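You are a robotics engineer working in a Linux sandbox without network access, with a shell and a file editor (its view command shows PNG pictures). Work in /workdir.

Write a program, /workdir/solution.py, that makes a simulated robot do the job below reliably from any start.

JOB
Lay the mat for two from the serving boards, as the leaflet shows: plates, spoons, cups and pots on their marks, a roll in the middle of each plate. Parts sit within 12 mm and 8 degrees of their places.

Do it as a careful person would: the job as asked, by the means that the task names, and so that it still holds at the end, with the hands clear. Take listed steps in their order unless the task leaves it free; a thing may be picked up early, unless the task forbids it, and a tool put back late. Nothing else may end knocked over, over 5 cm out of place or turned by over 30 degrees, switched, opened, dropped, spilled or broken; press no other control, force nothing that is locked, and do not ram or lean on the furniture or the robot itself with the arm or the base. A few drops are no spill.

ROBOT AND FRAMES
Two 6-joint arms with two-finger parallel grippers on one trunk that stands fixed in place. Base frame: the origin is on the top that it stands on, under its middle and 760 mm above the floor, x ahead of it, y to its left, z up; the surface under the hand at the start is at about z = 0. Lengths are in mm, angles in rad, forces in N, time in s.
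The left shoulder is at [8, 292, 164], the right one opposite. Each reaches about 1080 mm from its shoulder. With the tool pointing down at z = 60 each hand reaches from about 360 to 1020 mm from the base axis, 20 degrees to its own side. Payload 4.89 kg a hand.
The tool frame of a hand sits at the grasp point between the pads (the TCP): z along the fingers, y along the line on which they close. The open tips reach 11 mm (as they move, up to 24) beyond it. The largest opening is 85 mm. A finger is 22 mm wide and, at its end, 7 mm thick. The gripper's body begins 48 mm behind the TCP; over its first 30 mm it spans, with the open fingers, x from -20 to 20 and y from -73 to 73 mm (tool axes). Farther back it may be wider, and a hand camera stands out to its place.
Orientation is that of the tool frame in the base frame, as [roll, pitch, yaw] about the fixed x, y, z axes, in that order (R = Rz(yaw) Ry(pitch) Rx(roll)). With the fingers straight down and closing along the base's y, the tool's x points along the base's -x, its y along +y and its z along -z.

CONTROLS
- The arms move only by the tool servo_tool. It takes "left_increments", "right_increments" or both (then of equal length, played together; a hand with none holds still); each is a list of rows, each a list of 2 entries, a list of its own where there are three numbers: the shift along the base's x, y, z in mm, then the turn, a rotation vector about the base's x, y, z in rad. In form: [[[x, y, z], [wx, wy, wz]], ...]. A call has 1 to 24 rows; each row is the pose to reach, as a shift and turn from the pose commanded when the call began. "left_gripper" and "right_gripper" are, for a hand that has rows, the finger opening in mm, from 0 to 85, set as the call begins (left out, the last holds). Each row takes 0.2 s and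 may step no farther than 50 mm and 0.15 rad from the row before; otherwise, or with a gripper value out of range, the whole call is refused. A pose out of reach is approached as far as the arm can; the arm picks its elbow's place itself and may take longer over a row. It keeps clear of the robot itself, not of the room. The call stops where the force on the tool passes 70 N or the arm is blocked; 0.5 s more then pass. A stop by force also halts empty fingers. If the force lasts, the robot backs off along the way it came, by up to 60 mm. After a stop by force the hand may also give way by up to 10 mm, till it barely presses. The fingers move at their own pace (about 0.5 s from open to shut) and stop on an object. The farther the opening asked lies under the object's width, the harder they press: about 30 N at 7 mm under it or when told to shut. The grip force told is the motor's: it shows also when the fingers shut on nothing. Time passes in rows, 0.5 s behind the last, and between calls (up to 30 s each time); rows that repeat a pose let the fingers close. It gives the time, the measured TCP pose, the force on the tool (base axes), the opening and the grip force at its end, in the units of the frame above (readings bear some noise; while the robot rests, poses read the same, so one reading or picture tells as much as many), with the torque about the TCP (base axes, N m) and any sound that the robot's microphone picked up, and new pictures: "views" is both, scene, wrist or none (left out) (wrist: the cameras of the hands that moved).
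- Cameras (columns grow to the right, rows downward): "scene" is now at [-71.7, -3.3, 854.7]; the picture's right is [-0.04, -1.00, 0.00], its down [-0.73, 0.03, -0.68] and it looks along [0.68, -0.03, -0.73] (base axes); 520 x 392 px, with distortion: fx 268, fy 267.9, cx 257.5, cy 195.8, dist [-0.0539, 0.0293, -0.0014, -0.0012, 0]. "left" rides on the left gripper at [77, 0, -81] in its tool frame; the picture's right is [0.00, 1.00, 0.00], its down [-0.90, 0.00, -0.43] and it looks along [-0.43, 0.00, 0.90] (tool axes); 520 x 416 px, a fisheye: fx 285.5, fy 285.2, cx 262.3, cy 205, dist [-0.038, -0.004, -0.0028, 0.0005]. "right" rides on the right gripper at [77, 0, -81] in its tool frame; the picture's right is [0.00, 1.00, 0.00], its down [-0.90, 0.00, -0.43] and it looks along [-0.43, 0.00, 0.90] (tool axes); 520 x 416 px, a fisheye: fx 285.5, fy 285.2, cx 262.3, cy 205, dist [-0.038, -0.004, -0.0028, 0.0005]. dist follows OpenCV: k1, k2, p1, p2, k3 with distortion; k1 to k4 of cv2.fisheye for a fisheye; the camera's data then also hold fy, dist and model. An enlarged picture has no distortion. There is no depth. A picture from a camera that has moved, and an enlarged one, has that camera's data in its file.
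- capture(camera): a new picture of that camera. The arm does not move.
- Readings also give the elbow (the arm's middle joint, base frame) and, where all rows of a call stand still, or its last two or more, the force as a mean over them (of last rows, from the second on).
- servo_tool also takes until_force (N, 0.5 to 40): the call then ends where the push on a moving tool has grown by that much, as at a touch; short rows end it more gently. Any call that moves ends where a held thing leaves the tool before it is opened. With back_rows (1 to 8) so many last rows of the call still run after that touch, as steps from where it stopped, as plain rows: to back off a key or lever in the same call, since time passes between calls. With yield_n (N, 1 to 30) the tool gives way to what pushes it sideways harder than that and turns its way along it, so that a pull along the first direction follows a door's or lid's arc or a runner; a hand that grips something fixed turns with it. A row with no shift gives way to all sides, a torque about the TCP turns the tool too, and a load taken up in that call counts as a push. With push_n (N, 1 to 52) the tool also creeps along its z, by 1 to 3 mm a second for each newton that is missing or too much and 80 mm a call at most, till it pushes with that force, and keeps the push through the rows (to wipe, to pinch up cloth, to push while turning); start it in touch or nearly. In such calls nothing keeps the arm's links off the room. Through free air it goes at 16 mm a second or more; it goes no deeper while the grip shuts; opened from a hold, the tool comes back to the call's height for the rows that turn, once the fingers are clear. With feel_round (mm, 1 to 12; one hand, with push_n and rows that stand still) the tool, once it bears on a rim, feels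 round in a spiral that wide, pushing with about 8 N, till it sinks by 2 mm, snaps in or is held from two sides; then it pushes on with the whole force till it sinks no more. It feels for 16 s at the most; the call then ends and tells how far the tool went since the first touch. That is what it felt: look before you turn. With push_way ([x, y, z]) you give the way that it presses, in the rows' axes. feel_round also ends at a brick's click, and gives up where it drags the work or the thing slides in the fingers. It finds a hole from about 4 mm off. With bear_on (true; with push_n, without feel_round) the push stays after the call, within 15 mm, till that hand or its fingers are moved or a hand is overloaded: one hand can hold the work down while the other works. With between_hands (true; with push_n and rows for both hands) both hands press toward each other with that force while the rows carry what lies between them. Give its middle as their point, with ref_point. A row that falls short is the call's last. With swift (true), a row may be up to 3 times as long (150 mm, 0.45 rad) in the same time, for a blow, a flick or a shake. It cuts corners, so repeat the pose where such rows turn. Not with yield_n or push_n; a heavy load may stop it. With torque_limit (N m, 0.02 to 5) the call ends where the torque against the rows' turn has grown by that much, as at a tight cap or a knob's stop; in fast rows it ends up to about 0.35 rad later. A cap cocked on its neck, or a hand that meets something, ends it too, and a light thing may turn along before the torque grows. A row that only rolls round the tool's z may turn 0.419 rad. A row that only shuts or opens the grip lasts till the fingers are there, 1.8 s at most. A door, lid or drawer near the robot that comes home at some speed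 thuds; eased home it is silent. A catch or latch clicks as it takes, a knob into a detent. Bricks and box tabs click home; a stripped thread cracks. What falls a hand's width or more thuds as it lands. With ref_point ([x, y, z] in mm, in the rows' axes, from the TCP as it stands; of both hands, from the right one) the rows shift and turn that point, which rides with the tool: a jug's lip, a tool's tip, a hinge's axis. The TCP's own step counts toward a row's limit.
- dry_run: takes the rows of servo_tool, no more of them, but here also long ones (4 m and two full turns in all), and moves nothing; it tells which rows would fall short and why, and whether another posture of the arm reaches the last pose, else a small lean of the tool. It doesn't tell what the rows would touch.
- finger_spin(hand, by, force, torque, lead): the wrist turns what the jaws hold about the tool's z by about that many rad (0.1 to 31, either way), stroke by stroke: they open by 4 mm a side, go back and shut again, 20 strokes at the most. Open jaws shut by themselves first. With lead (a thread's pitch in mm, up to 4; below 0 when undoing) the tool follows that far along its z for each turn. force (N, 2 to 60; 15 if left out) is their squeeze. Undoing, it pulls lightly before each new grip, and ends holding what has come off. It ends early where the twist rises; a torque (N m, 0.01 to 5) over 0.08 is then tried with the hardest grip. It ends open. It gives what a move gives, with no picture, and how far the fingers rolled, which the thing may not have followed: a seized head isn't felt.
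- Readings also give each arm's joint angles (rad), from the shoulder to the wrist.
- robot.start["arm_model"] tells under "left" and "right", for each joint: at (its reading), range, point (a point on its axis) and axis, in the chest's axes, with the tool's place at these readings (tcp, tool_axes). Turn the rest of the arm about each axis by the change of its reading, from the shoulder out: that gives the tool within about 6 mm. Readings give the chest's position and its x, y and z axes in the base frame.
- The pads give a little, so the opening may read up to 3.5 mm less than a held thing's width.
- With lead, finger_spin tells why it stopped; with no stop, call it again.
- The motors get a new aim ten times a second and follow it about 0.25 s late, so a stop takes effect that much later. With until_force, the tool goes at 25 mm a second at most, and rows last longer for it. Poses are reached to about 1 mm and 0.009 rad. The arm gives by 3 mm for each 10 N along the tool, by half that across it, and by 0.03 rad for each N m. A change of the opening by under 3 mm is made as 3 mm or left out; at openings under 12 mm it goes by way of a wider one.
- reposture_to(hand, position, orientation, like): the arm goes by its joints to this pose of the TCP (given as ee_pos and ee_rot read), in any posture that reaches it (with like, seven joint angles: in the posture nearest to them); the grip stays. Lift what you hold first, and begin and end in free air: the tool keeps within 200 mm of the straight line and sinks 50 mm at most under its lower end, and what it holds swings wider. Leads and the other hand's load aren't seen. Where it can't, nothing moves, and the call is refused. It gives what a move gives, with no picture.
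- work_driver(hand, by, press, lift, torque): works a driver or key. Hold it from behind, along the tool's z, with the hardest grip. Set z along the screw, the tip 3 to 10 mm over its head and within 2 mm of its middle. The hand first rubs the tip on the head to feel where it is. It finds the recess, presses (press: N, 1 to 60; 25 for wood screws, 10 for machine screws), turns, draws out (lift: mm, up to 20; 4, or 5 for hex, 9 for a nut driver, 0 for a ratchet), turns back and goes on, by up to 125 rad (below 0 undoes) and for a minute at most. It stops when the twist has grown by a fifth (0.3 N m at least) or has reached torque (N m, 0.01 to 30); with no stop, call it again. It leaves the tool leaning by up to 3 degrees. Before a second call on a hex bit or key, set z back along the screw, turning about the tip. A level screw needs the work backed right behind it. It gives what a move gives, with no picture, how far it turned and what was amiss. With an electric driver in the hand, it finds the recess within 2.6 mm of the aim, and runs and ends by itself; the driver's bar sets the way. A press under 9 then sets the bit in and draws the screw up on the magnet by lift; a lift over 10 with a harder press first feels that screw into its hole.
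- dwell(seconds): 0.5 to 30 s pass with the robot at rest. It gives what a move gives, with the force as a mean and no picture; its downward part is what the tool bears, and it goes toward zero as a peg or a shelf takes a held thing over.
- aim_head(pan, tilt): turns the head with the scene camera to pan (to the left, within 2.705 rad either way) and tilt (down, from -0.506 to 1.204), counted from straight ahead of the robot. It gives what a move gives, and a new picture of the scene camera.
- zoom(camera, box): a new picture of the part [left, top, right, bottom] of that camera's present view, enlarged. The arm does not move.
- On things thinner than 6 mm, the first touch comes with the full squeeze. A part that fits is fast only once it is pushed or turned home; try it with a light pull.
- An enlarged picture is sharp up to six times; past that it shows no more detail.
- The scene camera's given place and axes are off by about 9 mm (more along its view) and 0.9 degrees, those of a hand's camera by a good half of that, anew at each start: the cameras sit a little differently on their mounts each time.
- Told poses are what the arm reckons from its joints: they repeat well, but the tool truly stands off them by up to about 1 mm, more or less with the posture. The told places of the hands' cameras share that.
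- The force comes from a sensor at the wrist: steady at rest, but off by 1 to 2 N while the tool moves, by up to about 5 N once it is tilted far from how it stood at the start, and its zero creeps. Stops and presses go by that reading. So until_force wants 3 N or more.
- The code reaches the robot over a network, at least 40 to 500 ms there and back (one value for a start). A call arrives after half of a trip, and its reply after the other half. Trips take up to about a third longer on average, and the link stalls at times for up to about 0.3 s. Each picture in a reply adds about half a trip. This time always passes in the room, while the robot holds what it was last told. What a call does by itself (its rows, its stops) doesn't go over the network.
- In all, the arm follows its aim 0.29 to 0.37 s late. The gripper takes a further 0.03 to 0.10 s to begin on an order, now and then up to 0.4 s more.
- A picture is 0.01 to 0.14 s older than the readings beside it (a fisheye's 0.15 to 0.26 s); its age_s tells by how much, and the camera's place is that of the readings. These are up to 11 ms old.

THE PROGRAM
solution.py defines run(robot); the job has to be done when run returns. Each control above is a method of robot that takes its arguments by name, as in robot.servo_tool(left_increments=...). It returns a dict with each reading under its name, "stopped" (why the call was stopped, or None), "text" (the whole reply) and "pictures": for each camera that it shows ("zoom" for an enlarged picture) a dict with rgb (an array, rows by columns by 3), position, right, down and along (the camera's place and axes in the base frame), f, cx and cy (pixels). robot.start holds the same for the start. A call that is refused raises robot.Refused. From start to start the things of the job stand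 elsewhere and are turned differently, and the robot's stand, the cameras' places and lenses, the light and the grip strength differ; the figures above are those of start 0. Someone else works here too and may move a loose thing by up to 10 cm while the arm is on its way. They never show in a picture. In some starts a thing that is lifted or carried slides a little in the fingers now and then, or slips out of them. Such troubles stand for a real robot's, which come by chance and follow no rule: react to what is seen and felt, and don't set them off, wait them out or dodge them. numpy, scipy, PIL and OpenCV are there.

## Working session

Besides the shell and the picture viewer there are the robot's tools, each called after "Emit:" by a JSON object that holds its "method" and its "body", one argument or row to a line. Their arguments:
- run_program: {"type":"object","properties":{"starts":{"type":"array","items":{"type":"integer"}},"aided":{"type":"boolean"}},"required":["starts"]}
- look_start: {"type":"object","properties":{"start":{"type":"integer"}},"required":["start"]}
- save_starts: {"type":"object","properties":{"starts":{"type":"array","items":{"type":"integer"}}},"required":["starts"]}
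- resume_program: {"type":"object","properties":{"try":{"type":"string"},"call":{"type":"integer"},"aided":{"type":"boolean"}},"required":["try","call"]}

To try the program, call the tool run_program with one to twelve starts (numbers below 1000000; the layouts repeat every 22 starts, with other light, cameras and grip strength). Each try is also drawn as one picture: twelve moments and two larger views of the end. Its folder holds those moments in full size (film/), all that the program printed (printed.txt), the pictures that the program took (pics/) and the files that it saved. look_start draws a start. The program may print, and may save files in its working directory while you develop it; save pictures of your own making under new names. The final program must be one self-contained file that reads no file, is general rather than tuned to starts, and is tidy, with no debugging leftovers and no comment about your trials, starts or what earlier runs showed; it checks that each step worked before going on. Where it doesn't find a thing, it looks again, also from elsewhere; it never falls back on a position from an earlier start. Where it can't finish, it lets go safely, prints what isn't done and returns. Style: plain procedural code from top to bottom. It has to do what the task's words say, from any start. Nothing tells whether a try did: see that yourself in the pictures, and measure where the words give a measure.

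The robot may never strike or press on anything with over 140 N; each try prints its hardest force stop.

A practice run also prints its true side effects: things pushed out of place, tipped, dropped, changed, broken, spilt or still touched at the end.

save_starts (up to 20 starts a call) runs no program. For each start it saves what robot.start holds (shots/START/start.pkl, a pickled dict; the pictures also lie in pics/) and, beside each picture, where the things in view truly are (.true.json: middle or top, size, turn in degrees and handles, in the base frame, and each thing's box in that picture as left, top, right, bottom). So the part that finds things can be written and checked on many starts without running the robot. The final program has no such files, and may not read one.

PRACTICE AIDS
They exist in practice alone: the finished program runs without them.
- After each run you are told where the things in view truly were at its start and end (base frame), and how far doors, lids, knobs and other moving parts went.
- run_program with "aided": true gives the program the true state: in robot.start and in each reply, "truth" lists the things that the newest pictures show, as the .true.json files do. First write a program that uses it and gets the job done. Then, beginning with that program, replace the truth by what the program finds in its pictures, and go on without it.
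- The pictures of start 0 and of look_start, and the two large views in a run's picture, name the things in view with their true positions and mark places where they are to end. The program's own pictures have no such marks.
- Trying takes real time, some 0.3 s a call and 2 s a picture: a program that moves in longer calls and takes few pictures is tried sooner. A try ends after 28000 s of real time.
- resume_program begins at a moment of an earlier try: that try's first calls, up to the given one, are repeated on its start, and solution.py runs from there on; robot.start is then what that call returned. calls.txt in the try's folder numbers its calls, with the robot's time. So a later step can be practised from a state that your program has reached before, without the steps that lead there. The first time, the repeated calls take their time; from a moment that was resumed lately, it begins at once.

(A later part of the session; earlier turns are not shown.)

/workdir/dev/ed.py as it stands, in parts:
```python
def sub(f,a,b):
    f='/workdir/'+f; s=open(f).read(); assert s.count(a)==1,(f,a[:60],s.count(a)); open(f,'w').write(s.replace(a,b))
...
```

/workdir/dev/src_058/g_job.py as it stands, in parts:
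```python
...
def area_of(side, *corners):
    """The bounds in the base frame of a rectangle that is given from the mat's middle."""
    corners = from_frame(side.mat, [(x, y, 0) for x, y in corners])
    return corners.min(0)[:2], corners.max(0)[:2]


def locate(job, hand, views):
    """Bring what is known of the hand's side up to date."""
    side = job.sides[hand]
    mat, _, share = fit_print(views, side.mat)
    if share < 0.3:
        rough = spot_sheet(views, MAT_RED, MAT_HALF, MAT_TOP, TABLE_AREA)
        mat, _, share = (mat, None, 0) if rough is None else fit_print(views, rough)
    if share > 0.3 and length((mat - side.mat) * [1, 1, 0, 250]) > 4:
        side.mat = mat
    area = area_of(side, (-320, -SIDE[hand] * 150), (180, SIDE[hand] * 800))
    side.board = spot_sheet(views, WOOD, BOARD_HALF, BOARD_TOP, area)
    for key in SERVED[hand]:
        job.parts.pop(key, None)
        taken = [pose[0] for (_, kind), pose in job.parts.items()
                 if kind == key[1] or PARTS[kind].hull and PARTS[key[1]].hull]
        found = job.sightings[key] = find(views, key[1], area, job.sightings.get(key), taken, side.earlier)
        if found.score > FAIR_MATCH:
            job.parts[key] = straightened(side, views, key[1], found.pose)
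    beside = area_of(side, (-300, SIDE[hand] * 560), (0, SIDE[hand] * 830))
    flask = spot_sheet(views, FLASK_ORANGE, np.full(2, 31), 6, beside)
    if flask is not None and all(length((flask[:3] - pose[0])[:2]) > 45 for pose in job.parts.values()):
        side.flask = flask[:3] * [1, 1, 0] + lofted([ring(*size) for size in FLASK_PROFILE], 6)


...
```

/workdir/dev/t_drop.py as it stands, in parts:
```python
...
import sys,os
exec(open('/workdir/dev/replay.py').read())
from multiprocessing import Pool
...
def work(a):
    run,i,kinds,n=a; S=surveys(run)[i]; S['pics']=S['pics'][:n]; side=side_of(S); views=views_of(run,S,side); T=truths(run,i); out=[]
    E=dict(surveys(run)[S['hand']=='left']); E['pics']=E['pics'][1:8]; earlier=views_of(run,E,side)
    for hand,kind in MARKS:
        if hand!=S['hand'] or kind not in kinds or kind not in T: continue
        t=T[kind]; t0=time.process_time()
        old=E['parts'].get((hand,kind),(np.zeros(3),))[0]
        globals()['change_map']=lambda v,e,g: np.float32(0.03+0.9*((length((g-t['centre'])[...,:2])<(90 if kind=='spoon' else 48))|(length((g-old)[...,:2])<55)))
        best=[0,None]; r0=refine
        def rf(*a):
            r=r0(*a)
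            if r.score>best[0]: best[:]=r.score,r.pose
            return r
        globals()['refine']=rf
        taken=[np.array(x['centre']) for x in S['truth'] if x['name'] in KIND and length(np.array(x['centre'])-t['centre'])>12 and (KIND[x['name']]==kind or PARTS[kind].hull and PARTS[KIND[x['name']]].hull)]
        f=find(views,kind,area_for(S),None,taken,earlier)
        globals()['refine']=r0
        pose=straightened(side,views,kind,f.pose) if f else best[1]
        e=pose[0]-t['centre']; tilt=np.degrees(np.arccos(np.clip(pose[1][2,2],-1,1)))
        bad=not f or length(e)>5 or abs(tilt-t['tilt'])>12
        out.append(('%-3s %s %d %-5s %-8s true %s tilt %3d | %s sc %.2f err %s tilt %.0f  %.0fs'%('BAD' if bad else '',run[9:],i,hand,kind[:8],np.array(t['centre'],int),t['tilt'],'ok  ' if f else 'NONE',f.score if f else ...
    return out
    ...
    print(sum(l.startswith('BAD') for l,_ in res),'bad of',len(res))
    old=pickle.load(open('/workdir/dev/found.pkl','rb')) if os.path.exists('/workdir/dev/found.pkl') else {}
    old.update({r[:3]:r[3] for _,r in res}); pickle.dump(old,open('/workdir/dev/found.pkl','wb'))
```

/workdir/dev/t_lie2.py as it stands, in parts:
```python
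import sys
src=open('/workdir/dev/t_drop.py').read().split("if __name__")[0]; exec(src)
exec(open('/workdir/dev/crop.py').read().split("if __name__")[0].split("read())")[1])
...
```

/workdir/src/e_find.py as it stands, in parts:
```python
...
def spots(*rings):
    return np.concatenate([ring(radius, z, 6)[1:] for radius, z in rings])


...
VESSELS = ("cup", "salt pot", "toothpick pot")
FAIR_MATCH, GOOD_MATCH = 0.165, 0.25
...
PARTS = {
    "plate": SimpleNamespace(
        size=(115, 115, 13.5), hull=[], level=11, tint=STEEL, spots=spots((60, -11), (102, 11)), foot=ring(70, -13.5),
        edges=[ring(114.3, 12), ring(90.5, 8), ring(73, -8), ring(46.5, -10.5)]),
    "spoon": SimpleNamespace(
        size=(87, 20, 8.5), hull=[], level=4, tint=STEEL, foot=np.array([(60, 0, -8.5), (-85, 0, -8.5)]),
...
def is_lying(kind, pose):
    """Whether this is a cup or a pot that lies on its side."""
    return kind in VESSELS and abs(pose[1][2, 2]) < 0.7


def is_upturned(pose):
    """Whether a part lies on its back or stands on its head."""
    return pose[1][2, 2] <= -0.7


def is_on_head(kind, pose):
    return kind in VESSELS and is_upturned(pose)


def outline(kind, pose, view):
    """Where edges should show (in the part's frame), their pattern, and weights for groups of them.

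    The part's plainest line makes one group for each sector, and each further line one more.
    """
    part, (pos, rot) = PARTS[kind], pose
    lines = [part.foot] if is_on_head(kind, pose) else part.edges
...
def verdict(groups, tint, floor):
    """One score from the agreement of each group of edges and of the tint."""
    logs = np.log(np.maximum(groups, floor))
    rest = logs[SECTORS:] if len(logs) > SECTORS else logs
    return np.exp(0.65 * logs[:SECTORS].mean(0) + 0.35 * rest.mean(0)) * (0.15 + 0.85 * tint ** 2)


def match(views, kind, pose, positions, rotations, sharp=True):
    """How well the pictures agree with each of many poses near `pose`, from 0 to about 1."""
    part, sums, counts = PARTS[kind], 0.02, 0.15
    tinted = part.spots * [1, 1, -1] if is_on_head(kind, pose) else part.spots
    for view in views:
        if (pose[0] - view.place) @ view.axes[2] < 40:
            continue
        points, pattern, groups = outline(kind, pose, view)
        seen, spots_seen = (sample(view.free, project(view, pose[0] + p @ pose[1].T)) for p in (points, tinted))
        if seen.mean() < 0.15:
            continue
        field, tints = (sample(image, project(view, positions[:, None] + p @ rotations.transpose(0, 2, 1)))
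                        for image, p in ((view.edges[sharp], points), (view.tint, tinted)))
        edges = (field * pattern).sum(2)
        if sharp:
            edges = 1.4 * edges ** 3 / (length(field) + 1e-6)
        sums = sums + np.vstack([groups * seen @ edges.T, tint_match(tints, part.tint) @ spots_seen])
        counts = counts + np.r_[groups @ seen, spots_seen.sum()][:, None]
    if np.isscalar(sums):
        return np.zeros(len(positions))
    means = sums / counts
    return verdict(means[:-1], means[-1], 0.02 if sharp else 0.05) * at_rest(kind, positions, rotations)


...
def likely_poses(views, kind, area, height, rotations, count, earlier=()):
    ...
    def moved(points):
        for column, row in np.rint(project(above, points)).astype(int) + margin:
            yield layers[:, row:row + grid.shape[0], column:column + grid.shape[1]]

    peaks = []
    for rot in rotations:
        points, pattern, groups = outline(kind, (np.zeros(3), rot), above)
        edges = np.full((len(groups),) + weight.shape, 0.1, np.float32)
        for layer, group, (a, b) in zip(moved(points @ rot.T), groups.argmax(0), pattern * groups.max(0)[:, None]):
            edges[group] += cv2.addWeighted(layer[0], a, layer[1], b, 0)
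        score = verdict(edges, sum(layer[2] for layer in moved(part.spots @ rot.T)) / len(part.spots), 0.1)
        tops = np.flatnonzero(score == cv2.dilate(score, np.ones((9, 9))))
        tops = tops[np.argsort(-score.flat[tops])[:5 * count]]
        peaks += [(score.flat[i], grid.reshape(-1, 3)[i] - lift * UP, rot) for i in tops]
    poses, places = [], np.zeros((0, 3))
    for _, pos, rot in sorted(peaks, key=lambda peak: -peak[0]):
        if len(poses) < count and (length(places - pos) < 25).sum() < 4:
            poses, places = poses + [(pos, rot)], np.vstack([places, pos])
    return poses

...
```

```bash
cd /workdir && python - <<'E'
import sys; sys.path.insert(0,'dev')
from ed import *
sub('dev/t_drop.py',"        globals()['refine']=r0\n","        globals()['refine']=r0; f=f if f.score>FAIR_MATCH else None\n")
sub('dev/t_drop.py',"    old=pickle.load","    sys.exit()\n    old=pickle.load")
sub('dev/replay.py',"(-320,","(-260,")
sub('src/g_job.py',"area_of(side, (-320,","area_of(side, (-260,")
E
(time OMP_NUM_THREADS=1 timeout 570 python dev/t_drop.py 'salt pot,toothpick pot,cup' > v/base.txt) 2>&1 | grep real; cut -c1-130 v/base.txt
```

```text
real	3m47.873s
    6 2 right cup      true [652  32  29] tilt  86 | ok   sc 0.42 err [-0.1  1.4  1.9] tilt 90  12s
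    6 3 left  cup      true [756 300  32] tilt  86 | ok   sc 0.26 err [0.1 1.9 0. ] tilt 90  18s
    10 3 right cup      true [ 857 -289   66] tilt   7 | ok   sc 0.26 err [ 1.3 -2.2 -0.4] tilt 8  11s
BAD 10 4 left  cup      true [608 263  30] tilt  94 | ok   sc 0.23 err [ -6.2 -10.   -0.1] tilt 90  17s
    11 2 right cup      true [ 756 -361   31] tilt  85 | ok   sc 0.34 err [0.2 2.9 0.2] tilt 90  16s
    11 3 left  cup      true [780 128  40] tilt  58 | ok   sc 0.23 err [ 1.6 -0.1  0.5] tilt 58  22s
    12 5 right cup      true [ 645 -116   29] tilt  86 | ok   sc 0.31 err [-1.1  0.5 -1.3] tilt 90  13s
    12 6 left  cup      true [919 162  28] tilt  91 | ok   sc 0.25 err [ 0.6  0.3 -0.6] tilt 90  15s
    13 3 right cup      true [ 750 -259   40] tilt  66 | ok   sc 0.21 err [-1.8 -0.3 -0.1] tilt 67  22s
    13 4 left  cup      true [817 272  43] tilt  11 | ok   sc 0.24 err [-0.5 -1.8  1.2] tilt 7  17s
    14 3 right cup      true [ 800 -202   31] tilt  86 | ok   sc 0.42 err [ 1.1 -1.1  0.9] tilt 90  15s
BAD 14 4 left  cup      true [629 233  29] tilt  86 | ok   sc 0.25 err [-1.5  5.  10.6] tilt 77  20s
    7 2 right cup      true [ 765 -166   41] tilt  61 | ok   sc 0.25 err [-0.5 -0.6 -0.4] tilt 60  15s
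    7 3 left  cup      true [596 198  27] tilt  90 | ok   sc 0.32 err [-3.1  0.   0.6] tilt 90  12s
    8 2 right cup      true [ 793 -288   31] tilt  85 | ok   sc 0.32 err [-2.1  1.1  0. ] tilt 90  15s
    8 3 left  cup      true [865 157  29] tilt  85 | ok   sc 0.25 err [-0.5  0.9  0.3] tilt 90  15s
    9 2 right cup      true [ 802 -179   31] tilt  86 | ok   sc 0.27 err [-0.6 -0.4 -0.6] tilt 90  13s
    9 3 left  cup      true [562 248  25] tilt  85 | ok   sc 0.37 err [ 0.1 -0.1  0.9] tilt 90  9s
    6 2 right salt pot true [ 639 -374   26] tilt  90 | ok   sc 0.62 err [-0.1  0.4  1.1] tilt 90  7s
    10 3 right salt pot true [ 669 -304   22] tilt  90 | ok   sc 0.56 err [ 1.8 -3.   1.1] tilt 90  8s
    11 2 right salt pot true [ 775 -473   26] tilt  90 | ok   sc 0.28 err [-1.1  2.1  2.1] tilt 90  9s
    12 5 right salt pot true [ 830 -422   26] tilt  90 | ok   sc 0.51 err [-1.4 -3.1 -1. ] tilt 90  8s
    13 3 right salt pot true [ 556 -289   18] tilt  90 | ok   sc 0.52 err [-1.2 -0.5  0.4] tilt 90  6s
    14 3 right salt pot true [ 844 -565   26] tilt  90 | ok   sc 0.64 err [-0.4 -1.2  0.4] tilt 90  7s
    7 2 right salt pot true [ 660 -397   26] tilt  90 | ok   sc 0.50 err [ 0.7 -1.6  0.9] tilt 90  8s
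    8 2 right salt pot true [ 758 -517   45] tilt   0 | ok   sc 0.28 err [-1.6 -0.6  0. ] tilt 0  6s
BAD 9 2 right salt pot true [ 721 -477   26] tilt  90 | ok   sc 0.28 err [ 7.4 -1.3  0.6] tilt 90  7s
BAD 6 3 left  toothpic true [387 226  18] tilt  90 | NONE sc 0.03 err [495.8 316.5  -1.9] tilt 89  10s
    10 4 left  toothpic true [680 183  22] tilt  90 | ok   sc 0.53 err [ 0.5 -1.1 -0.1] tilt 90  8s
    11 3 left  toothpic true [712 183  26] tilt  90 | ok   sc 0.33 err [0.5 1.6 0.4] tilt 90  9s
    12 6 left  toothpic true [813 225  22] tilt  90 | ok   sc 0.42 err [-1.6 -0.4 -0.2] tilt 90  8s
    13 4 left  toothpic true [634  98  39] tilt  57 | ok   sc 0.41 err [ 0.3  0.5 -0.5] tilt 56  6s
    14 4 left  toothpic true [679 278  20] tilt  90 | ok   sc 0.36 err [ 0.3 -0.3 -0.5] tilt 90  7s
    7 3 left  toothpic true [863 401  26] tilt  90 | ok   sc 0.21 err [-2.2 -0.6 -0.1] tilt 90  10s
    8 3 left  toothpic true [737 164  27] tilt  88 | ok   sc 0.40 err [-0.7  0.9  0.3] tilt 90  8s
    9 3 left  toothpic true [804 114  24] tilt  90 | ok   sc 0.22 err [-1.7  1.1  1.6] tilt 90  10s
4 bad of 36
```

```bash
cd /workdir && cp src/e_find.py /tmp/e_find_pre.py && python - <<'E'
import sys; sys.path.insert(0,'dev')
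from ed import *
f='src/e_find.py'
sub(f,'''def is_on_head(kind, pose):
    return kind in VESSELS and is_upturned(pose)
''','''def is_on_head(kind, pose):
    return kind in VESSELS and is_upturned(pose)


def tinted_spots(kind, pose):
    """Where the part's tint should show, in its frame. The sides of a cup only mirror what is near."""
    if is_lying(kind, pose) and kind != "cup":
        return spots((6, -24), (6, 0), (6, 24))
    return PARTS[kind].spots * [1, 1, -1 if is_on_head(kind, pose) else 1]
''')
sub(f,'''    part, sums, counts = PARTS[kind], 0.02, 0.15
    tinted = part.spots * [1, 1, -1] if is_on_head(kind, pose) else part.spots
''','''    part, tinted, sums, counts = PARTS[kind], tinted_spots(kind, pose), 0.02, 0.15
''')
sub(f,'''        score = verdict(edges, sum(layer[2] for layer in moved(part.spots @ rot.T)) / len(part.spots), 0.1)
''','''        tinted = tinted_spots(kind, (np.zeros(3), rot))
        score = verdict(edges, sum(layer[2] for layer in moved(tinted @ rot.T)) / len(tinted), 0.1)
''')
E
(time OMP_NUM_THREADS=1 timeout 570 python dev/t_drop.py 'salt pot,toothpick pot' > v/new.txt) 2>&1 | grep real; cut -c1-130 v/new.txt
```

```text
real	1m41.739s
    6 2 right salt pot true [ 639 -374   26] tilt  90 | ok   sc 0.42 err [-0.   0.4  0.9] tilt 90  7s
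    10 3 right salt pot true [ 669 -304   22] tilt  90 | ok   sc 0.74 err [ 1.5 -1.8  1.2] tilt 90  8s
    11 2 right salt pot true [ 775 -473   26] tilt  90 | ok   sc 0.47 err [0.4 1.8 0.2] tilt 90  9s
    12 5 right salt pot true [ 830 -422   26] tilt  90 | ok   sc 0.63 err [-1.  -1.9 -0. ] tilt 90  9s
    13 3 right salt pot true [ 556 -289   18] tilt  90 | ok   sc 0.44 err [-1.1 -0.6  0.5] tilt 90  7s
    14 3 right salt pot true [ 844 -565   26] tilt  90 | ok   sc 0.69 err [-0.3 -1.3  0.4] tilt 90  8s
    7 2 right salt pot true [ 660 -397   26] tilt  90 | ok   sc 0.56 err [ 0.3 -1.4  0.7] tilt 90  9s
    8 2 right salt pot true [ 758 -517   45] tilt   0 | ok   sc 0.28 err [-1.6 -0.6  0. ] tilt 0  7s
    9 2 right salt pot true [ 721 -477   26] tilt  90 | ok   sc 0.44 err [-1.2  0.6  0. ] tilt 90  9s
BAD 6 3 left  toothpic true [387 226  18] tilt  90 | NONE sc 0.03 err [495.8 316.5  -1.9] tilt 89  10s
BAD 10 4 left  toothpic true [680 183  22] tilt  90 | NONE sc 0.10 err [-0.6 -1.3  0.6] tilt 93  10s
BAD 11 3 left  toothpic true [712 183  26] tilt  90 | NONE sc 0.04 err [ -74.  -284.2   10.8] tilt 10  9s
BAD 12 6 left  toothpic true [813 225  22] tilt  90 | NONE sc 0.10 err [-0.9 -0.5 -0.1] tilt 90  11s
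BAD 13 4 left  toothpic true [634  98  39] tilt  57 | NONE sc 0.07 err [-1.1  0.6 -0.3] tilt 122  11s
BAD 14 4 left  toothpic true [679 278  20] tilt  90 | NONE sc 0.09 err [-0.8 -0.3  0.3] tilt 92  11s
BAD 7 3 left  toothpic true [863 401  26] tilt  90 | NONE sc 0.11 err [-1.3 -1.2 -0.3] tilt 90  12s
BAD 8 3 left  toothpic true [737 164  27] tilt  88 | NONE sc 0.09 err [-1.2 -0.3 -0. ] tilt 91  14s
BAD 9 3 left  toothpic true [804 114  24] tilt  90 | NONE sc 0.07 err [-0.9  0.2  0.6] tilt 89  12s
9 bad of 18
```

```bash
cd /workdir && python - <<'E'
import sys; sys.path.insert(0,'dev')
from ed import *
f='src/e_find.py'
sub(f,'''    """Where the part's tint should show, in its frame. The sides of a cup only mirror what is near."""
    if is_lying(kind, pose) and kind != "cup":''','''    """Where the part's tint should show, in its frame: on the end that is up, or all along a lying salt pot."""
    if kind == "salt pot" and is_lying(kind, pose):''')
E
awk 'length>120' src/*.py; OMP_NUM_THREADS=1 timeout 400 python dev/t_re.py 058_start13 56,58,60,62;  python dev/mk.py dev/log.py
```

```text
56 right n16 34s
   cup [ 829.5 -602.    44. ] tilt 180 sc 0.37 err [-0.5 -0.   0. ] tilt 180
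   salt pot [ 636.3 -402.6   26.1] tilt 90 sc 0.38 err [0.3 1.4 0.1] tilt 90
   roll [ 854.6 -479.5   29.7] tilt 0 sc 0.48 err [-0.4  0.5  1.7] tilt 0
58 right n23 41s
   cup [ 829. -602.   44.] tilt 180 sc 0.38 err [-1. -0.  0.] tilt 180
   salt pot [ 636.3 -402.6   26.3] tilt 90 sc 0.43 err [0.3 1.4 0.3] tilt 90
   roll [ 854.5 -479.2   29.3] tilt 0 sc 0.48 err [-0.5  0.8  1.3] tilt 0
60 right n23 42s
   cup [ 828.7 -600.8   44. ] tilt 180 sc 0.36 err [-1.3  1.2  0. ] tilt 180
   salt pot [ 636.2 -402.6   25.8] tilt 90 sc 0.44 err [ 0.2  1.4 -0.2] tilt 90
   roll [ 854.6 -479.2   29. ] tilt 0 sc 0.47 err [-0.4  0.8  1. ] tilt 0
62 right n16 30s
   cup [ 829.4 -601.9   44. ] tilt 180 sc 0.36 err [-0.6  0.1  0. ] tilt 180
   salt pot [ 636.2 -402.7   26.1] tilt 90 sc 0.38 err [0.2 1.3 0.1] tilt 90
```

Emit:
{"method": "run_program", "body": {
  "starts": [106]
}}

```text
start 106: the program ran to its end; ended at 750 s after 335 calls; force stops 0; side effects: none; picture: runs/061_start106/film.png
truly, at the start (base frame, mm): dinner plate middle [675.0, -543.0, 22.0], turned 90.0 degrees; table spoon middle [705.0, -385.0, 16.0], turned 180.0 degrees; steel cup middle [874.0, -349.0, 43.0], turned 72.0 degrees; bread roll middle [911.0, -469.0, 25.0], turned 144.0 degrees; salt pot middle [852.0, -579.0, 45.0], turned 14.0 degrees; dinner plate middle [690.0, 463.0, 22.0], turned 90.0 degrees; table spoon middle [606.0, 258.0, 13.0], turned 35.0 degrees; steel cup middle [882.0, 283.0, 44.0], turned 14.0 degrees; bread roll middle [870.0, 400.0, 28.0], turned 180.0 degrees; toothpick pot middle [875.0, 552.0, 45.0], turned -168.0 degrees; red cloth middle [408.0, -651.0, 13.0], its own corners [[357.0, -520.0, 3.0], [330.0, -669.0, 6.0], [351.0, -742.0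, 23.0], [466.0, -549.0, 21.0]], 51% lying open; table laying leaflet middle [535.0, -40.0, 143.0], turned 90.0 degrees; spoon middle [425.0, -875.0, 8.0], turned 90.0 degrees; steel plate middle [109.0, -655.0, 19.0], turned -90.0 degrees; steel plate middle [109.0, -655.0, 14.0], turned -90.0 degrees; printed table mat middle [760.0, -40.0, 2.0], turned 90.0 degrees
truly, at the end (base frame, mm): dinner plate middle [784.0, -224.0, 18.0], turned 91.0 degrees; table spoon middle [798.0, -75.0, 12.0], turned -179.0 degrees; steel cup middle [652.0, -75.0, 40.0], turned 116.0 degrees; bread roll middle [785.0, -222.0, 27.0], turned 91.0 degrees; salt pot middle [641.0, -317.0, 41.0], turned 26.0 degrees; dinner plate middle [787.0, 78.0, 18.0], turned 134.0 degrees; table spoon middle [800.0, 226.0, 12.0], turned 179.0 degrees; steel cup middle [652.0, 222.0, 40.0], turned 9.0 degrees; bread roll middle [788.0, 80.0, 27.0], turned 90.0 degrees; toothpick pot middle [643.0, 1.0, 41.0], turned 174.0 degrees; left serving board middle [725.0, -510.0, 4.0], turned 90.0 degrees; right serving board middle [740.0, 430.0, 4.0], turned 90.0 degrees
the mat is laid
```

Emit:
{"method": "run_program", "body": {
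  "starts": [107,108,109,110,112,114,115,116,117,118]
}}

```text
start 107: the program ran to its end; ended at 777 s after 346 calls; force stops 0; side effects: none; picture: runs/062_start107/film.png
truly, at the start (base frame, mm): dinner plate middle [647.0, -567.0, 22.0], turned -81.0 degrees; table spoon middle [700.0, -387.0, 16.0], turned -180.0 degrees; steel cup middle [850.0, -396.0, 44.0], turned 90.0 degrees; bread roll middle [851.0, -481.0, 28.0], turned -180.0 degrees; salt pot middle [836.0, -637.0, 45.0], turned 32.0 degrees; dinner plate middle [690.0, 463.0, 22.0], turned 90.0 degrees; table spoon middle [669.0, 276.0, 13.0], turned -169.0 degrees; steel cup middle [900.0, 281.0, 44.0], turned -38.0 degrees; bread roll middle [870.0, 400.0, 28.0], turned 180.0 degrees; toothpick pot middle [855.0, 543.0, 45.0], turned -65.0 degrees; table laying leaflet middle [535.0, -40.0, 143.0], turned 90.0 degrees; left serving board middle [721.0, -512.0, 4.0], turned 90.0 degrees; toothpick tube middle [263.0, -211.0, 11.0], turned -44.0 degrees; toothpick middle [265.0, -214.0, 5.0], turned -133.0 degrees; toothpick middle [262.0, -212.0, 7.0], turned -133.0 degrees; toothpick middle [261.0, -210.0, 7.0], turned -133.0 degrees
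truly, at the end (base frame, mm): dinner plate middle [782.0, -223.0, 18.0], turned -96.0 degrees; table spoon middle [798.0, -77.0, 12.0], turned 179.0 degrees; steel cup middle [651.0, -77.0, 40.0], turned 118.0 degrees; bread roll middle [783.0, -224.0, 27.0], turned 90.0 degrees; salt pot middle [642.0, -317.0, 41.0], turned 55.0 degrees; dinner plate middle [785.0, 79.0, 18.0], turned 120.0 degrees; table spoon middle [799.0, 224.0, 12.0], turned 180.0 degrees; steel cup middle [655.0, 225.0, 40.0], turned -43.0 degrees; bread roll middle [786.0, 78.0, 27.0], turned 91.0 degrees; toothpick pot middle [640.0, -2.0, 41.0], turned -104.0 degrees; left serving board middle [721.0, -512.0, 4.0], turned 90.0 degrees; right serving board middle [740.0, 430.0, 4.0], turned 90.0 degrees; red cloth middle [408.0, -651.0, 13.0], its own corners [[357.0, -520.0, 3.0], [331.0, -669.0, 6.0], [351.0, -742.0, 23.0], [466.0, -549.0, 21.0]], 51% lying open
the mat is laid

start 108: the program ran to its end; ended at 775 s after 342 calls; force stops 0; side effects: none; picture: runs/062_start108/film.png
truly, at the start (base frame, mm): dinner plate middle [675.0, -493.0, 22.0], turned 90.0 degrees; table spoon middle [705.0, -335.0, 16.0], turned 180.0 degrees; steel cup middle [855.0, -345.0, 44.0], turned 90.0 degrees; bread roll middle [860.0, -582.0, 28.0], turned 153.0 degrees; salt pot middle [873.0, -418.0, 45.0], turned 126.0 degrees; dinner plate middle [589.0, 510.0, 22.0], turned -94.0 degrees; table spoon middle [768.0, 411.0, 16.0], turned -90.0 degrees; steel cup middle [836.0, 392.0, 44.0], turned -165.0 degrees; bread roll middle [816.0, 619.0, 28.0], turned -109.0 degrees; toothpick pot middle [907.0, 601.0, 45.0], turned 28.0 degrees; table laying leaflet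 middle [535.0, 10.0, 143.0], turned 90.0 degrees; left serving board middle [725.0, -460.0, 4.0], turned 90.0 degrees; printed table mat middle [760.0, 10.0, 2.0], turned 90.0 degrees; bag of rolls middle [253.0, 130.0, 30.0]; pot holder middle [292.0, 337.0, 9.0]; right serving board middle [740.0, 480.0, 4.0], turned 90.0 degrees
truly, at the end (base frame, mm): dinner plate middle [784.0, -175.0, 18.0], turned 90.0 degrees; table spoon middle [799.0, -25.0, 12.0], turned -180.0 degrees; steel cup middle [653.0, -26.0, 40.0], turned 119.0 degrees; bread roll middle [785.0, -173.0, 27.0], turned 92.0 degrees; salt pot middle [642.0, -267.0, 41.0], turned 143.0 degrees; dinner plate middle [791.0, 128.0, 18.0], turned 102.0 degrees; table spoon middle [798.0, 274.0, 12.0], turned 179.0 degrees; steel cup middle [653.0, 275.0, 40.0], turned -175.0 degrees; bread roll middle [789.0, 129.0, 27.0], turned 91.0 degrees; toothpick pot middle [642.0, 50.0, 41.0], turned 30.0 degrees; orange flask middle [600.0, 705.0, 124.0], turned -90.0 degrees; left serving board middle [725.0, -460.0, 4.0], turned 90.0 degrees; right serving board middle [740.0, 480.0, 4.0], turned 90.0 degrees; drinking bottle middle [570.0, 835.0, 117.0], turned -90.0 degrees
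the plate is not where it was seen; looking again
the mat is laid

start 109: the program ran to its end; ended at 999 s after 468 calls; force stops 0; side effects: none; picture: runs/062_start109/film.png
truly, at the start (base frame, mm): dinner plate middle [713.0, -583.0, 22.0], turned 82.0 degrees; table spoon middle [736.0, -327.0, 14.0], turned -82.0 degrees; steel cup middle [852.0, -362.0, 44.0], turned -39.0 degrees; bread roll middle [906.0, -473.0, 26.0], turned 92.0 degrees; salt pot middle [883.0, -564.0, 45.0], turned -10.0 degrees; dinner plate middle [690.0, 463.0, 22.0], turned 90.0 degrees; table spoon middle [720.0, 305.0, 16.0], turned 180.0 degrees; steel cup middle [883.0, 294.0, 44.0], turned -13.0 degrees; bread roll middle [897.0, 392.0, 28.0], turned -3.0 degrees; toothpick pot middle [853.0, 536.0, 45.0], turned -125.0 degrees; table laying leaflet middle [535.0, -40.0, 143.0], turned 90.0 degrees; left serving board middle [725.0, -510.0, 4.0], turned 90.0 degrees; printed table mat middle [760.0, -40.0, 2.0], turned 90.0 degrees; bag of rolls middle [253.0, 80.0, 30.0]; toothpick tube middle [263.0, -211.0, 11.0], turned -44.0 degrees; bag of snacks middle [296.0, -96.0, 32.0]
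truly, at the end (base frame, mm): dinner plate middle [790.0, -222.0, 18.0], turned 96.0 degrees; table spoon middle [799.0, -76.0, 12.0], turned 180.0 degrees; steel cup middle [652.0, -76.0, 40.0], turned -15.0 degrees; bread roll middle [783.0, -223.0, 27.0], turned 93.0 degrees; salt pot middle [641.0, -316.0, 41.0], turned 15.0 degrees; dinner plate middle [787.0, 77.0, 18.0], turned -14.0 degrees; table spoon middle [799.0, 225.0, 12.0], turned 180.0 degrees; steel cup middle [652.0, 224.0, 40.0], turned -27.0 degrees; bread roll middle [785.0, 79.0, 27.0], turned 92.0 degrees; toothpick pot middle [641.0, -1.0, 41.0], turned -91.0 degrees; left serving board middle [725.0, -510.0, 4.0], turned 90.0 degrees; right serving board middle [740.0, 430.0, 4.0], turned 90.0 degrees; red cloth middle [408.0, -651.0, 13.0], its own corners [[357.0, -520.0, 3.0], [330.0, -669.0, 6.0], [351.0, -742.0, 23.0], [466.0, -549.0, 21.0]], 51% lying open
the left hand was held up on its way (stopped in row 9 (left hand): the held thing left the tool; the commanded pose is now the measured one); looking again
the mat is laid

start 110: the program ran to its end; ended at 697 s after 314 calls; force stops 0; side effects: none; picture: runs/062_start110/film.png
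truly, at the start (base frame, mm): dinner plate middle [666.0, -550.0, 22.0], turned 90.0 degrees; table spoon middle [642.0, -387.0, 16.0], turned -7.0 degrees; steel cup middle [854.0, -560.0, 44.0], turned 164.0 degrees; bread roll middle [845.0, -485.0, 28.0], turned -180.0 degrees; salt pot middle [817.0, -644.0, 45.0], turned 102.0 degrees; dinner plate middle [638.0, 477.0, 22.0], turned 178.0 degrees; table spoon middle [720.0, 305.0, 16.0], turned 180.0 degrees; steel cup middle [883.0, 264.0, 42.0], turned -164.0 degrees; bread roll middle [870.0, 400.0, 28.0], turned -180.0 degrees; toothpick pot middle [798.0, 410.0, 45.0], turned 174.0 degrees; table laying leaflet middle [535.0, -40.0, 143.0], turned 90.0 degrees; bag of snacks middle [296.0, -96.0, 32.0]; bag of rolls middle [253.0, 80.0, 30.0]; left serving board middle [716.0, -516.0, 4.0], turned 90.0 degrees; printed table mat middle [760.0, -40.0, 2.0], turned 90.0 degrees; pot holder middle [292.0, 287.0, 9.0]
truly, at the end (base frame, mm): dinner plate middle [789.0, -226.0, 18.0], turned 103.0 degrees; table spoon middle [801.0, -77.0, 12.0], turned -180.0 degrees; steel cup middle [651.0, -76.0, 40.0], turned -139.0 degrees; bread roll middle [789.0, -225.0, 27.0], turned 91.0 degrees; salt pot middle [642.0, -318.0, 41.0], turned 124.0 degrees; dinner plate middle [786.0, 80.0, 18.0], turned -121.0 degrees; table spoon middle [798.0, 223.0, 12.0], turned 180.0 degrees; steel cup middle [653.0, 226.0, 40.0], turned -171.0 degrees; bread roll middle [786.0, 78.0, 27.0], turned 91.0 degrees; toothpick pot middle [642.0, -1.0, 41.0], turned 134.0 degrees; left serving board middle [716.0, -516.0, 4.0], turned 90.0 degrees; right serving board middle [740.0, 430.0, 4.0], turned 90.0 degrees
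the mat is laid

start 112: the program ran to its end; ended at 1261 s after 536 calls; force stops 0; side effects: none; picture: runs/062_start112/film.png
truly, at the start (base frame, mm): dinner plate middle [650.0, -559.0, 22.0], turned 89.0 degrees; table spoon middle [688.0, -343.0, 11.0], turned -4.0 degrees; steel cup middle [810.0, -650.0, 44.0], turned -2.0 degrees; bread roll middle [881.0, -511.0, 26.0], turned 97.0 degrees; salt pot middle [796.0, -398.0, 45.0], turned 110.0 degrees; dinner plate middle [690.0, 463.0, 22.0], turned 90.0 degrees; table spoon middle [722.0, 278.0, 14.0], turned 9.0 degrees; steel cup middle [886.0, 298.0, 44.0], turned 113.0 degrees; bread roll middle [870.0, 400.0, 28.0], turned -180.0 degrees; toothpick pot middle [852.0, 465.0, 45.0], turned -64.0 degrees; table laying leaflet middle [535.0, -40.0, 143.0], turned 90.0 degrees; printed table mat middle [760.0, -40.0, 2.0], turned 90.0 degrees; left serving board middle [701.0, -527.0, 4.0], turned 89.0 degrees; toothpick tube middle [263.0, -211.0, 11.0], turned -44.0 degrees; lid middle [249.0, -226.0, 11.0], turned -44.0 degrees; red cloth middle [408.0, -651.0, 13.0], its own corners [[357.0, -520.0, 3.0], [331.0, -669.0, 6.0], [351.0, -742.0, 23.0], [466.0, -549.0, 21.0]], 51% lying open
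truly, at the end (base frame, mm): dinner plate middle [784.0, -219.0, 18.0], turned 92.0 degrees; table spoon middle [798.0, -76.0, 12.0], turned -180.0 degrees; steel cup middle [651.0, -75.0, 40.0], turned 45.0 degrees; bread roll middle [785.0, -218.0, 27.0], turned 92.0 degrees; salt pot middle [642.0, -317.0, 41.0], turned 118.0 degrees; dinner plate middle [786.0, 80.0, 18.0], turned 0.0 degrees; table spoon middle [799.0, 226.0, 12.0], turned -180.0 degrees; steel cup middle [652.0, 223.0, 40.0], turned 112.0 degrees; bread roll middle [786.0, 81.0, 27.0], turned 90.0 degrees; toothpick pot middle [643.0, 0.0, 41.0], turned -63.0 degrees; left serving board middle [701.0, -527.0, 4.0], turned 89.0 degrees; right serving board middle [740.0, 430.0, 4.0], turned 90.0 degrees
the left hand was held up on its way (stopped in row 8 (left hand): the held thing left the tool; the commanded pose is now the measured one); looking again
something is in the way of the spoon; looking again
the cup is not where it was seen; looking again
the mat is laid

start 114: the simulator could not run this start; take another

start 115: the program ran to its end; ended at 797 s after 342 calls; force stops 0; side effects: none; picture: runs/062_start115/film.png
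truly, at the start (base frame, mm): dinner plate middle [646.0, -544.0, 22.0], turned -87.0 degrees; table spoon middle [691.0, -337.0, 14.0], turned -41.0 degrees; steel cup middle [829.0, -376.0, 44.0], turned -138.0 degrees; bread roll middle [882.0, -514.0, 28.0], turned -70.0 degrees; salt pot middle [847.0, -606.0, 45.0], turned -81.0 degrees; dinner plate middle [669.0, 461.0, 22.0], turned 3.0 degrees; table spoon middle [720.0, 305.0, 16.0], turned 180.0 degrees; steel cup middle [894.0, 267.0, 43.0], turned 179.0 degrees; bread roll middle [894.0, 413.0, 28.0], turned 138.0 degrees; toothpick pot middle [862.0, 534.0, 45.0], turned -93.0 degrees; table laying leaflet middle [535.0, -40.0, 143.0], turned 90.0 degrees; red cloth middle [408.0, -651.0, 13.0], its own corners [[357.0, -520.0, 3.0], [330.0, -669.0, 6.0], [351.0, -742.0, 23.0], [466.0, -549.0, 21.0]], 51% lying open; printed table mat middle [760.0, -40.0, 2.0], turned 90.0 degrees; spoon middle [425.0, -875.0, 8.0], turned 90.0 degrees; steel plate middle [109.0, -655.0, 19.0], turned -90.0 degrees; steel plate middle [109.0, -655.0, 14.0], turned -90.0 degrees
truly, at the end (base frame, mm): dinner plate middle [787.0, -226.0, 18.0], turned -72.0 degrees; table spoon middle [797.0, -76.0, 12.0], turned 180.0 degrees; steel cup middle [653.0, -76.0, 40.0], turned -115.0 degrees; bread roll middle [786.0, -222.0, 27.0], turned 90.0 degrees; salt pot middle [641.0, -316.0, 41.0], turned -62.0 degrees; dinner plate middle [783.0, 81.0, 18.0], turned -102.0 degrees; table spoon middle [798.0, 224.0, 12.0], turned -180.0 degrees; steel cup middle [652.0, 226.0, 40.0], turned 171.0 degrees; bread roll middle [784.0, 79.0, 27.0], turned 92.0 degrees; toothpick pot middle [641.0, -1.0, 41.0], turned -115.0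 degrees; left serving board middle [725.0, -510.0, 4.0], turned 90.0 degrees; right serving board middle [740.0, 430.0, 4.0], turned 90.0 degrees
the mat is laid

start 116: the program ran to its end; ended at 877 s after 395 calls; force stops 0; side effects: none; picture: runs/062_start116/film.png
truly, at the start (base frame, mm): dinner plate middle [675.0, -543.0, 22.0], turned 90.0 degrees; table spoon middle [705.0, -385.0, 16.0], turned 180.0 degrees; steel cup middle [877.0, -349.0, 43.0], turned -83.0 degrees; bread roll middle [855.0, -480.0, 28.0], turned 180.0 degrees; salt pot middle [892.0, -584.0, 45.0], turned 75.0 degrees; dinner plate middle [690.0, 463.0, 22.0], turned 90.0 degrees; table spoon middle [618.0, 274.0, 13.0], turned 14.0 degrees; steel cup middle [847.0, 272.0, 43.0], turned 77.0 degrees; bread roll middle [889.0, 369.0, 28.0], turned -140.0 degrees; toothpick pot middle [876.0, 555.0, 45.0], turned 65.0 degrees; table laying leaflet middle [535.0, -40.0, 143.0], turned 90.0 degrees; left serving board middle [725.0, -510.0, 4.0], turned 90.0 degrees; printed table mat middle [760.0, -40.0, 2.0], turned 90.0 degrees; pot holder middle [292.0, 287.0, 9.0]; right serving board middle [740.0, 430.0, 4.0], turned 90.0 degrees; bag of rolls middle [253.0, 80.0, 30.0]
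truly, at the end (base frame, mm): dinner plate middle [785.0, -226.0, 18.0], turned 91.0 degrees; table spoon middle [798.0, -75.0, 12.0], turned 180.0 degrees; steel cup middle [652.0, -76.0, 40.0], turned -88.0 degrees; bread roll middle [786.0, -223.0, 27.0], turned 89.0 degrees; salt pot middle [642.0, -317.0, 41.0], turned 90.0 degrees; dinner plate middle [785.0, 82.0, 18.0], turned -18.0 degrees; table spoon middle [800.0, 224.0, 12.0], turned -180.0 degrees; steel cup middle [653.0, 226.0, 40.0], turned 84.0 degrees; bread roll middle [787.0, 80.0, 27.0], turned 90.0 degrees; toothpick pot middle [643.0, 0.0, 41.0], turned 78.0 degrees; left serving board middle [725.0, -510.0, 4.0], turned 90.0 degrees; right serving board middle [740.0, 430.0, 4.0], turned 90.0 degrees
the left hand was held up on its way (it fell short); looking again
the mat is laid

start 117: the program ran to its end; ended at 830 s after 366 calls; force stops 0; side effects: none; picture: runs/062_start117/film.png
truly, at the start (base frame, mm): dinner plate middle [675.0, -543.0, 22.0], turned 90.0 degrees; table spoon middle [724.0, -324.0, 14.0], turned -68.0 degrees; steel cup middle [883.0, -368.0, 44.0], turned -157.0 degrees; bread roll middle [855.0, -480.0, 28.0], turned -180.0 degrees; salt pot middle [850.0, -546.0, 45.0], turned 175.0 degrees; dinner plate middle [690.0, 463.0, 22.0], turned 90.0 degrees; table spoon middle [720.0, 305.0, 16.0], turned 180.0 degrees; steel cup middle [906.0, 308.0, 44.0], turned -113.0 degrees; bread roll middle [919.0, 434.0, 27.0], turned 13.0 degrees; toothpick pot middle [860.0, 515.0, 45.0], turned 53.0 degrees; table laying leaflet middle [535.0, -40.0, 143.0], turned 90.0 degrees; left serving board middle [725.0, -510.0, 4.0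], turned 90.0 degrees; bag of rolls middle [253.0, 80.0, 30.0]; pot holder middle [292.0, 287.0, 9.0]; red cloth middle [408.0, -651.0, 13.0], its own corners [[357.0, -520.0, 3.0], [331.0, -669.0, 6.0], [351.0, -742.0, 23.0], [466.0, -549.0, 21.0]], 51% lying open; printed table mat middle [760.0, -40.0, 2.0], turned 90.0 degrees
truly, at the end (base frame, mm): dinner plate middle [785.0, -224.0, 18.0], turned 106.0 degrees; table spoon middle [799.0, -76.0, 12.0], turned -179.0 degrees; steel cup middle [651.0, -75.0, 40.0], turned -127.0 degrees; bread roll middle [786.0, -223.0, 27.0], turned 90.0 degrees; salt pot middle [642.0, -317.0, 41.0], turned 180.0 degrees; dinner plate middle [785.0, 81.0, 18.0], turned -14.0 degrees; table spoon middle [798.0, 225.0, 12.0], turned -179.0 degrees; steel cup middle [653.0, 224.0, 40.0], turned -126.0 degrees; bread roll middle [786.0, 81.0, 27.0], turned 90.0 degrees; toothpick pot middle [642.0, 0.0, 41.0], turned 23.0 degrees; left serving board middle [725.0, -510.0, 4.0], turned 90.0 degrees; right serving board middle [740.0, 430.0, 4.0], turned 90.0 degrees
the mat is laid

start 118: the program ran to its end; ended at 956 s after 374 calls; force stops 0; side effects: none; picture: runs/062_start118/film.png
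truly, at the start (base frame, mm): dinner plate middle [675.0, -643.0, 22.0], turned 90.0 degrees; table spoon middle [705.0, -485.0, 16.0], turned 180.0 degrees; steel cup middle [853.0, -478.0, 44.0], turned -171.0 degrees; bread roll middle [850.0, -731.0, 28.0], turned 89.0 degrees; salt pot middle [887.0, -653.0, 45.0], turned -98.0 degrees; dinner plate middle [690.0, 363.0, 22.0], turned 90.0 degrees; table spoon middle [705.0, 196.0, 16.0], turned -5.0 degrees; steel cup middle [893.0, 201.0, 44.0], turned -180.0 degrees; bread roll middle [866.0, 347.0, 28.0], turned -17.0 degrees; toothpick pot middle [858.0, 472.0, 45.0], turned -11.0 degrees; table laying leaflet middle [535.0, -140.0, 143.0], turned 90.0 degrees; left serving board middle [725.0, -610.0, 4.0], turned 90.0 degrees; pot holder middle [292.0, 187.0, 9.0]; right serving board middle [740.0, 330.0, 4.0], turned 90.0 degrees; bag of rolls middle [253.0, -20.0, 30.0]; red cloth middle [408.0, -751.0, 13.0], its own corners [[357.0, -620.0, 3.0], [330.0, -769.0, 6.0], [351.0, -842.0, 23.0], [466.0, -649.0, 21.0]], 51% lying open
truly, at the end (base frame, mm): dinner plate middle [783.0, -325.0, 18.0], turned 91.0 degrees; table spoon middle [799.0, -177.0, 12.0], turned 180.0 degrees; steel cup middle [650.0, -177.0, 40.0], turned -141.0 degrees; bread roll middle [783.0, -324.0, 27.0], turned 91.0 degrees; salt pot middle [641.0, -417.0, 41.0], turned -95.0 degrees; dinner plate middle [783.0, -20.0, 18.0], turned -16.0 degrees; table spoon middle [797.0, 123.0, 12.0], turned 179.0 degrees; steel cup middle [656.0, 123.0, 40.0], turned 170.0 degrees; bread roll middle [784.0, -20.0, 27.0], turned 90.0 degrees; toothpick pot middle [641.0, -101.0, 41.0], turned -52.0 degrees; orange flask middle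 [600.0, 555.0, 124.0], turned -90.0 degrees; left serving board middle [725.0, -610.0, 4.0], turned 90.0 degrees; right serving board middle [740.0, 330.0, 4.0], turned 90.0 degrees; red cloth middle [408.0, -751.0, 13.0], its own corners [[357.0, -620.0, 3.0], [330.0, -769.0, 6.0], [351.0, -842.0, 23.0], [466.0, -649.0, 21.0]], 51% lying open
the right hand was held up on its way (stopped in row 14 (right hand): the held thing left the tool; the commanded pose is now the measured one); looking again
the mat is laid
```

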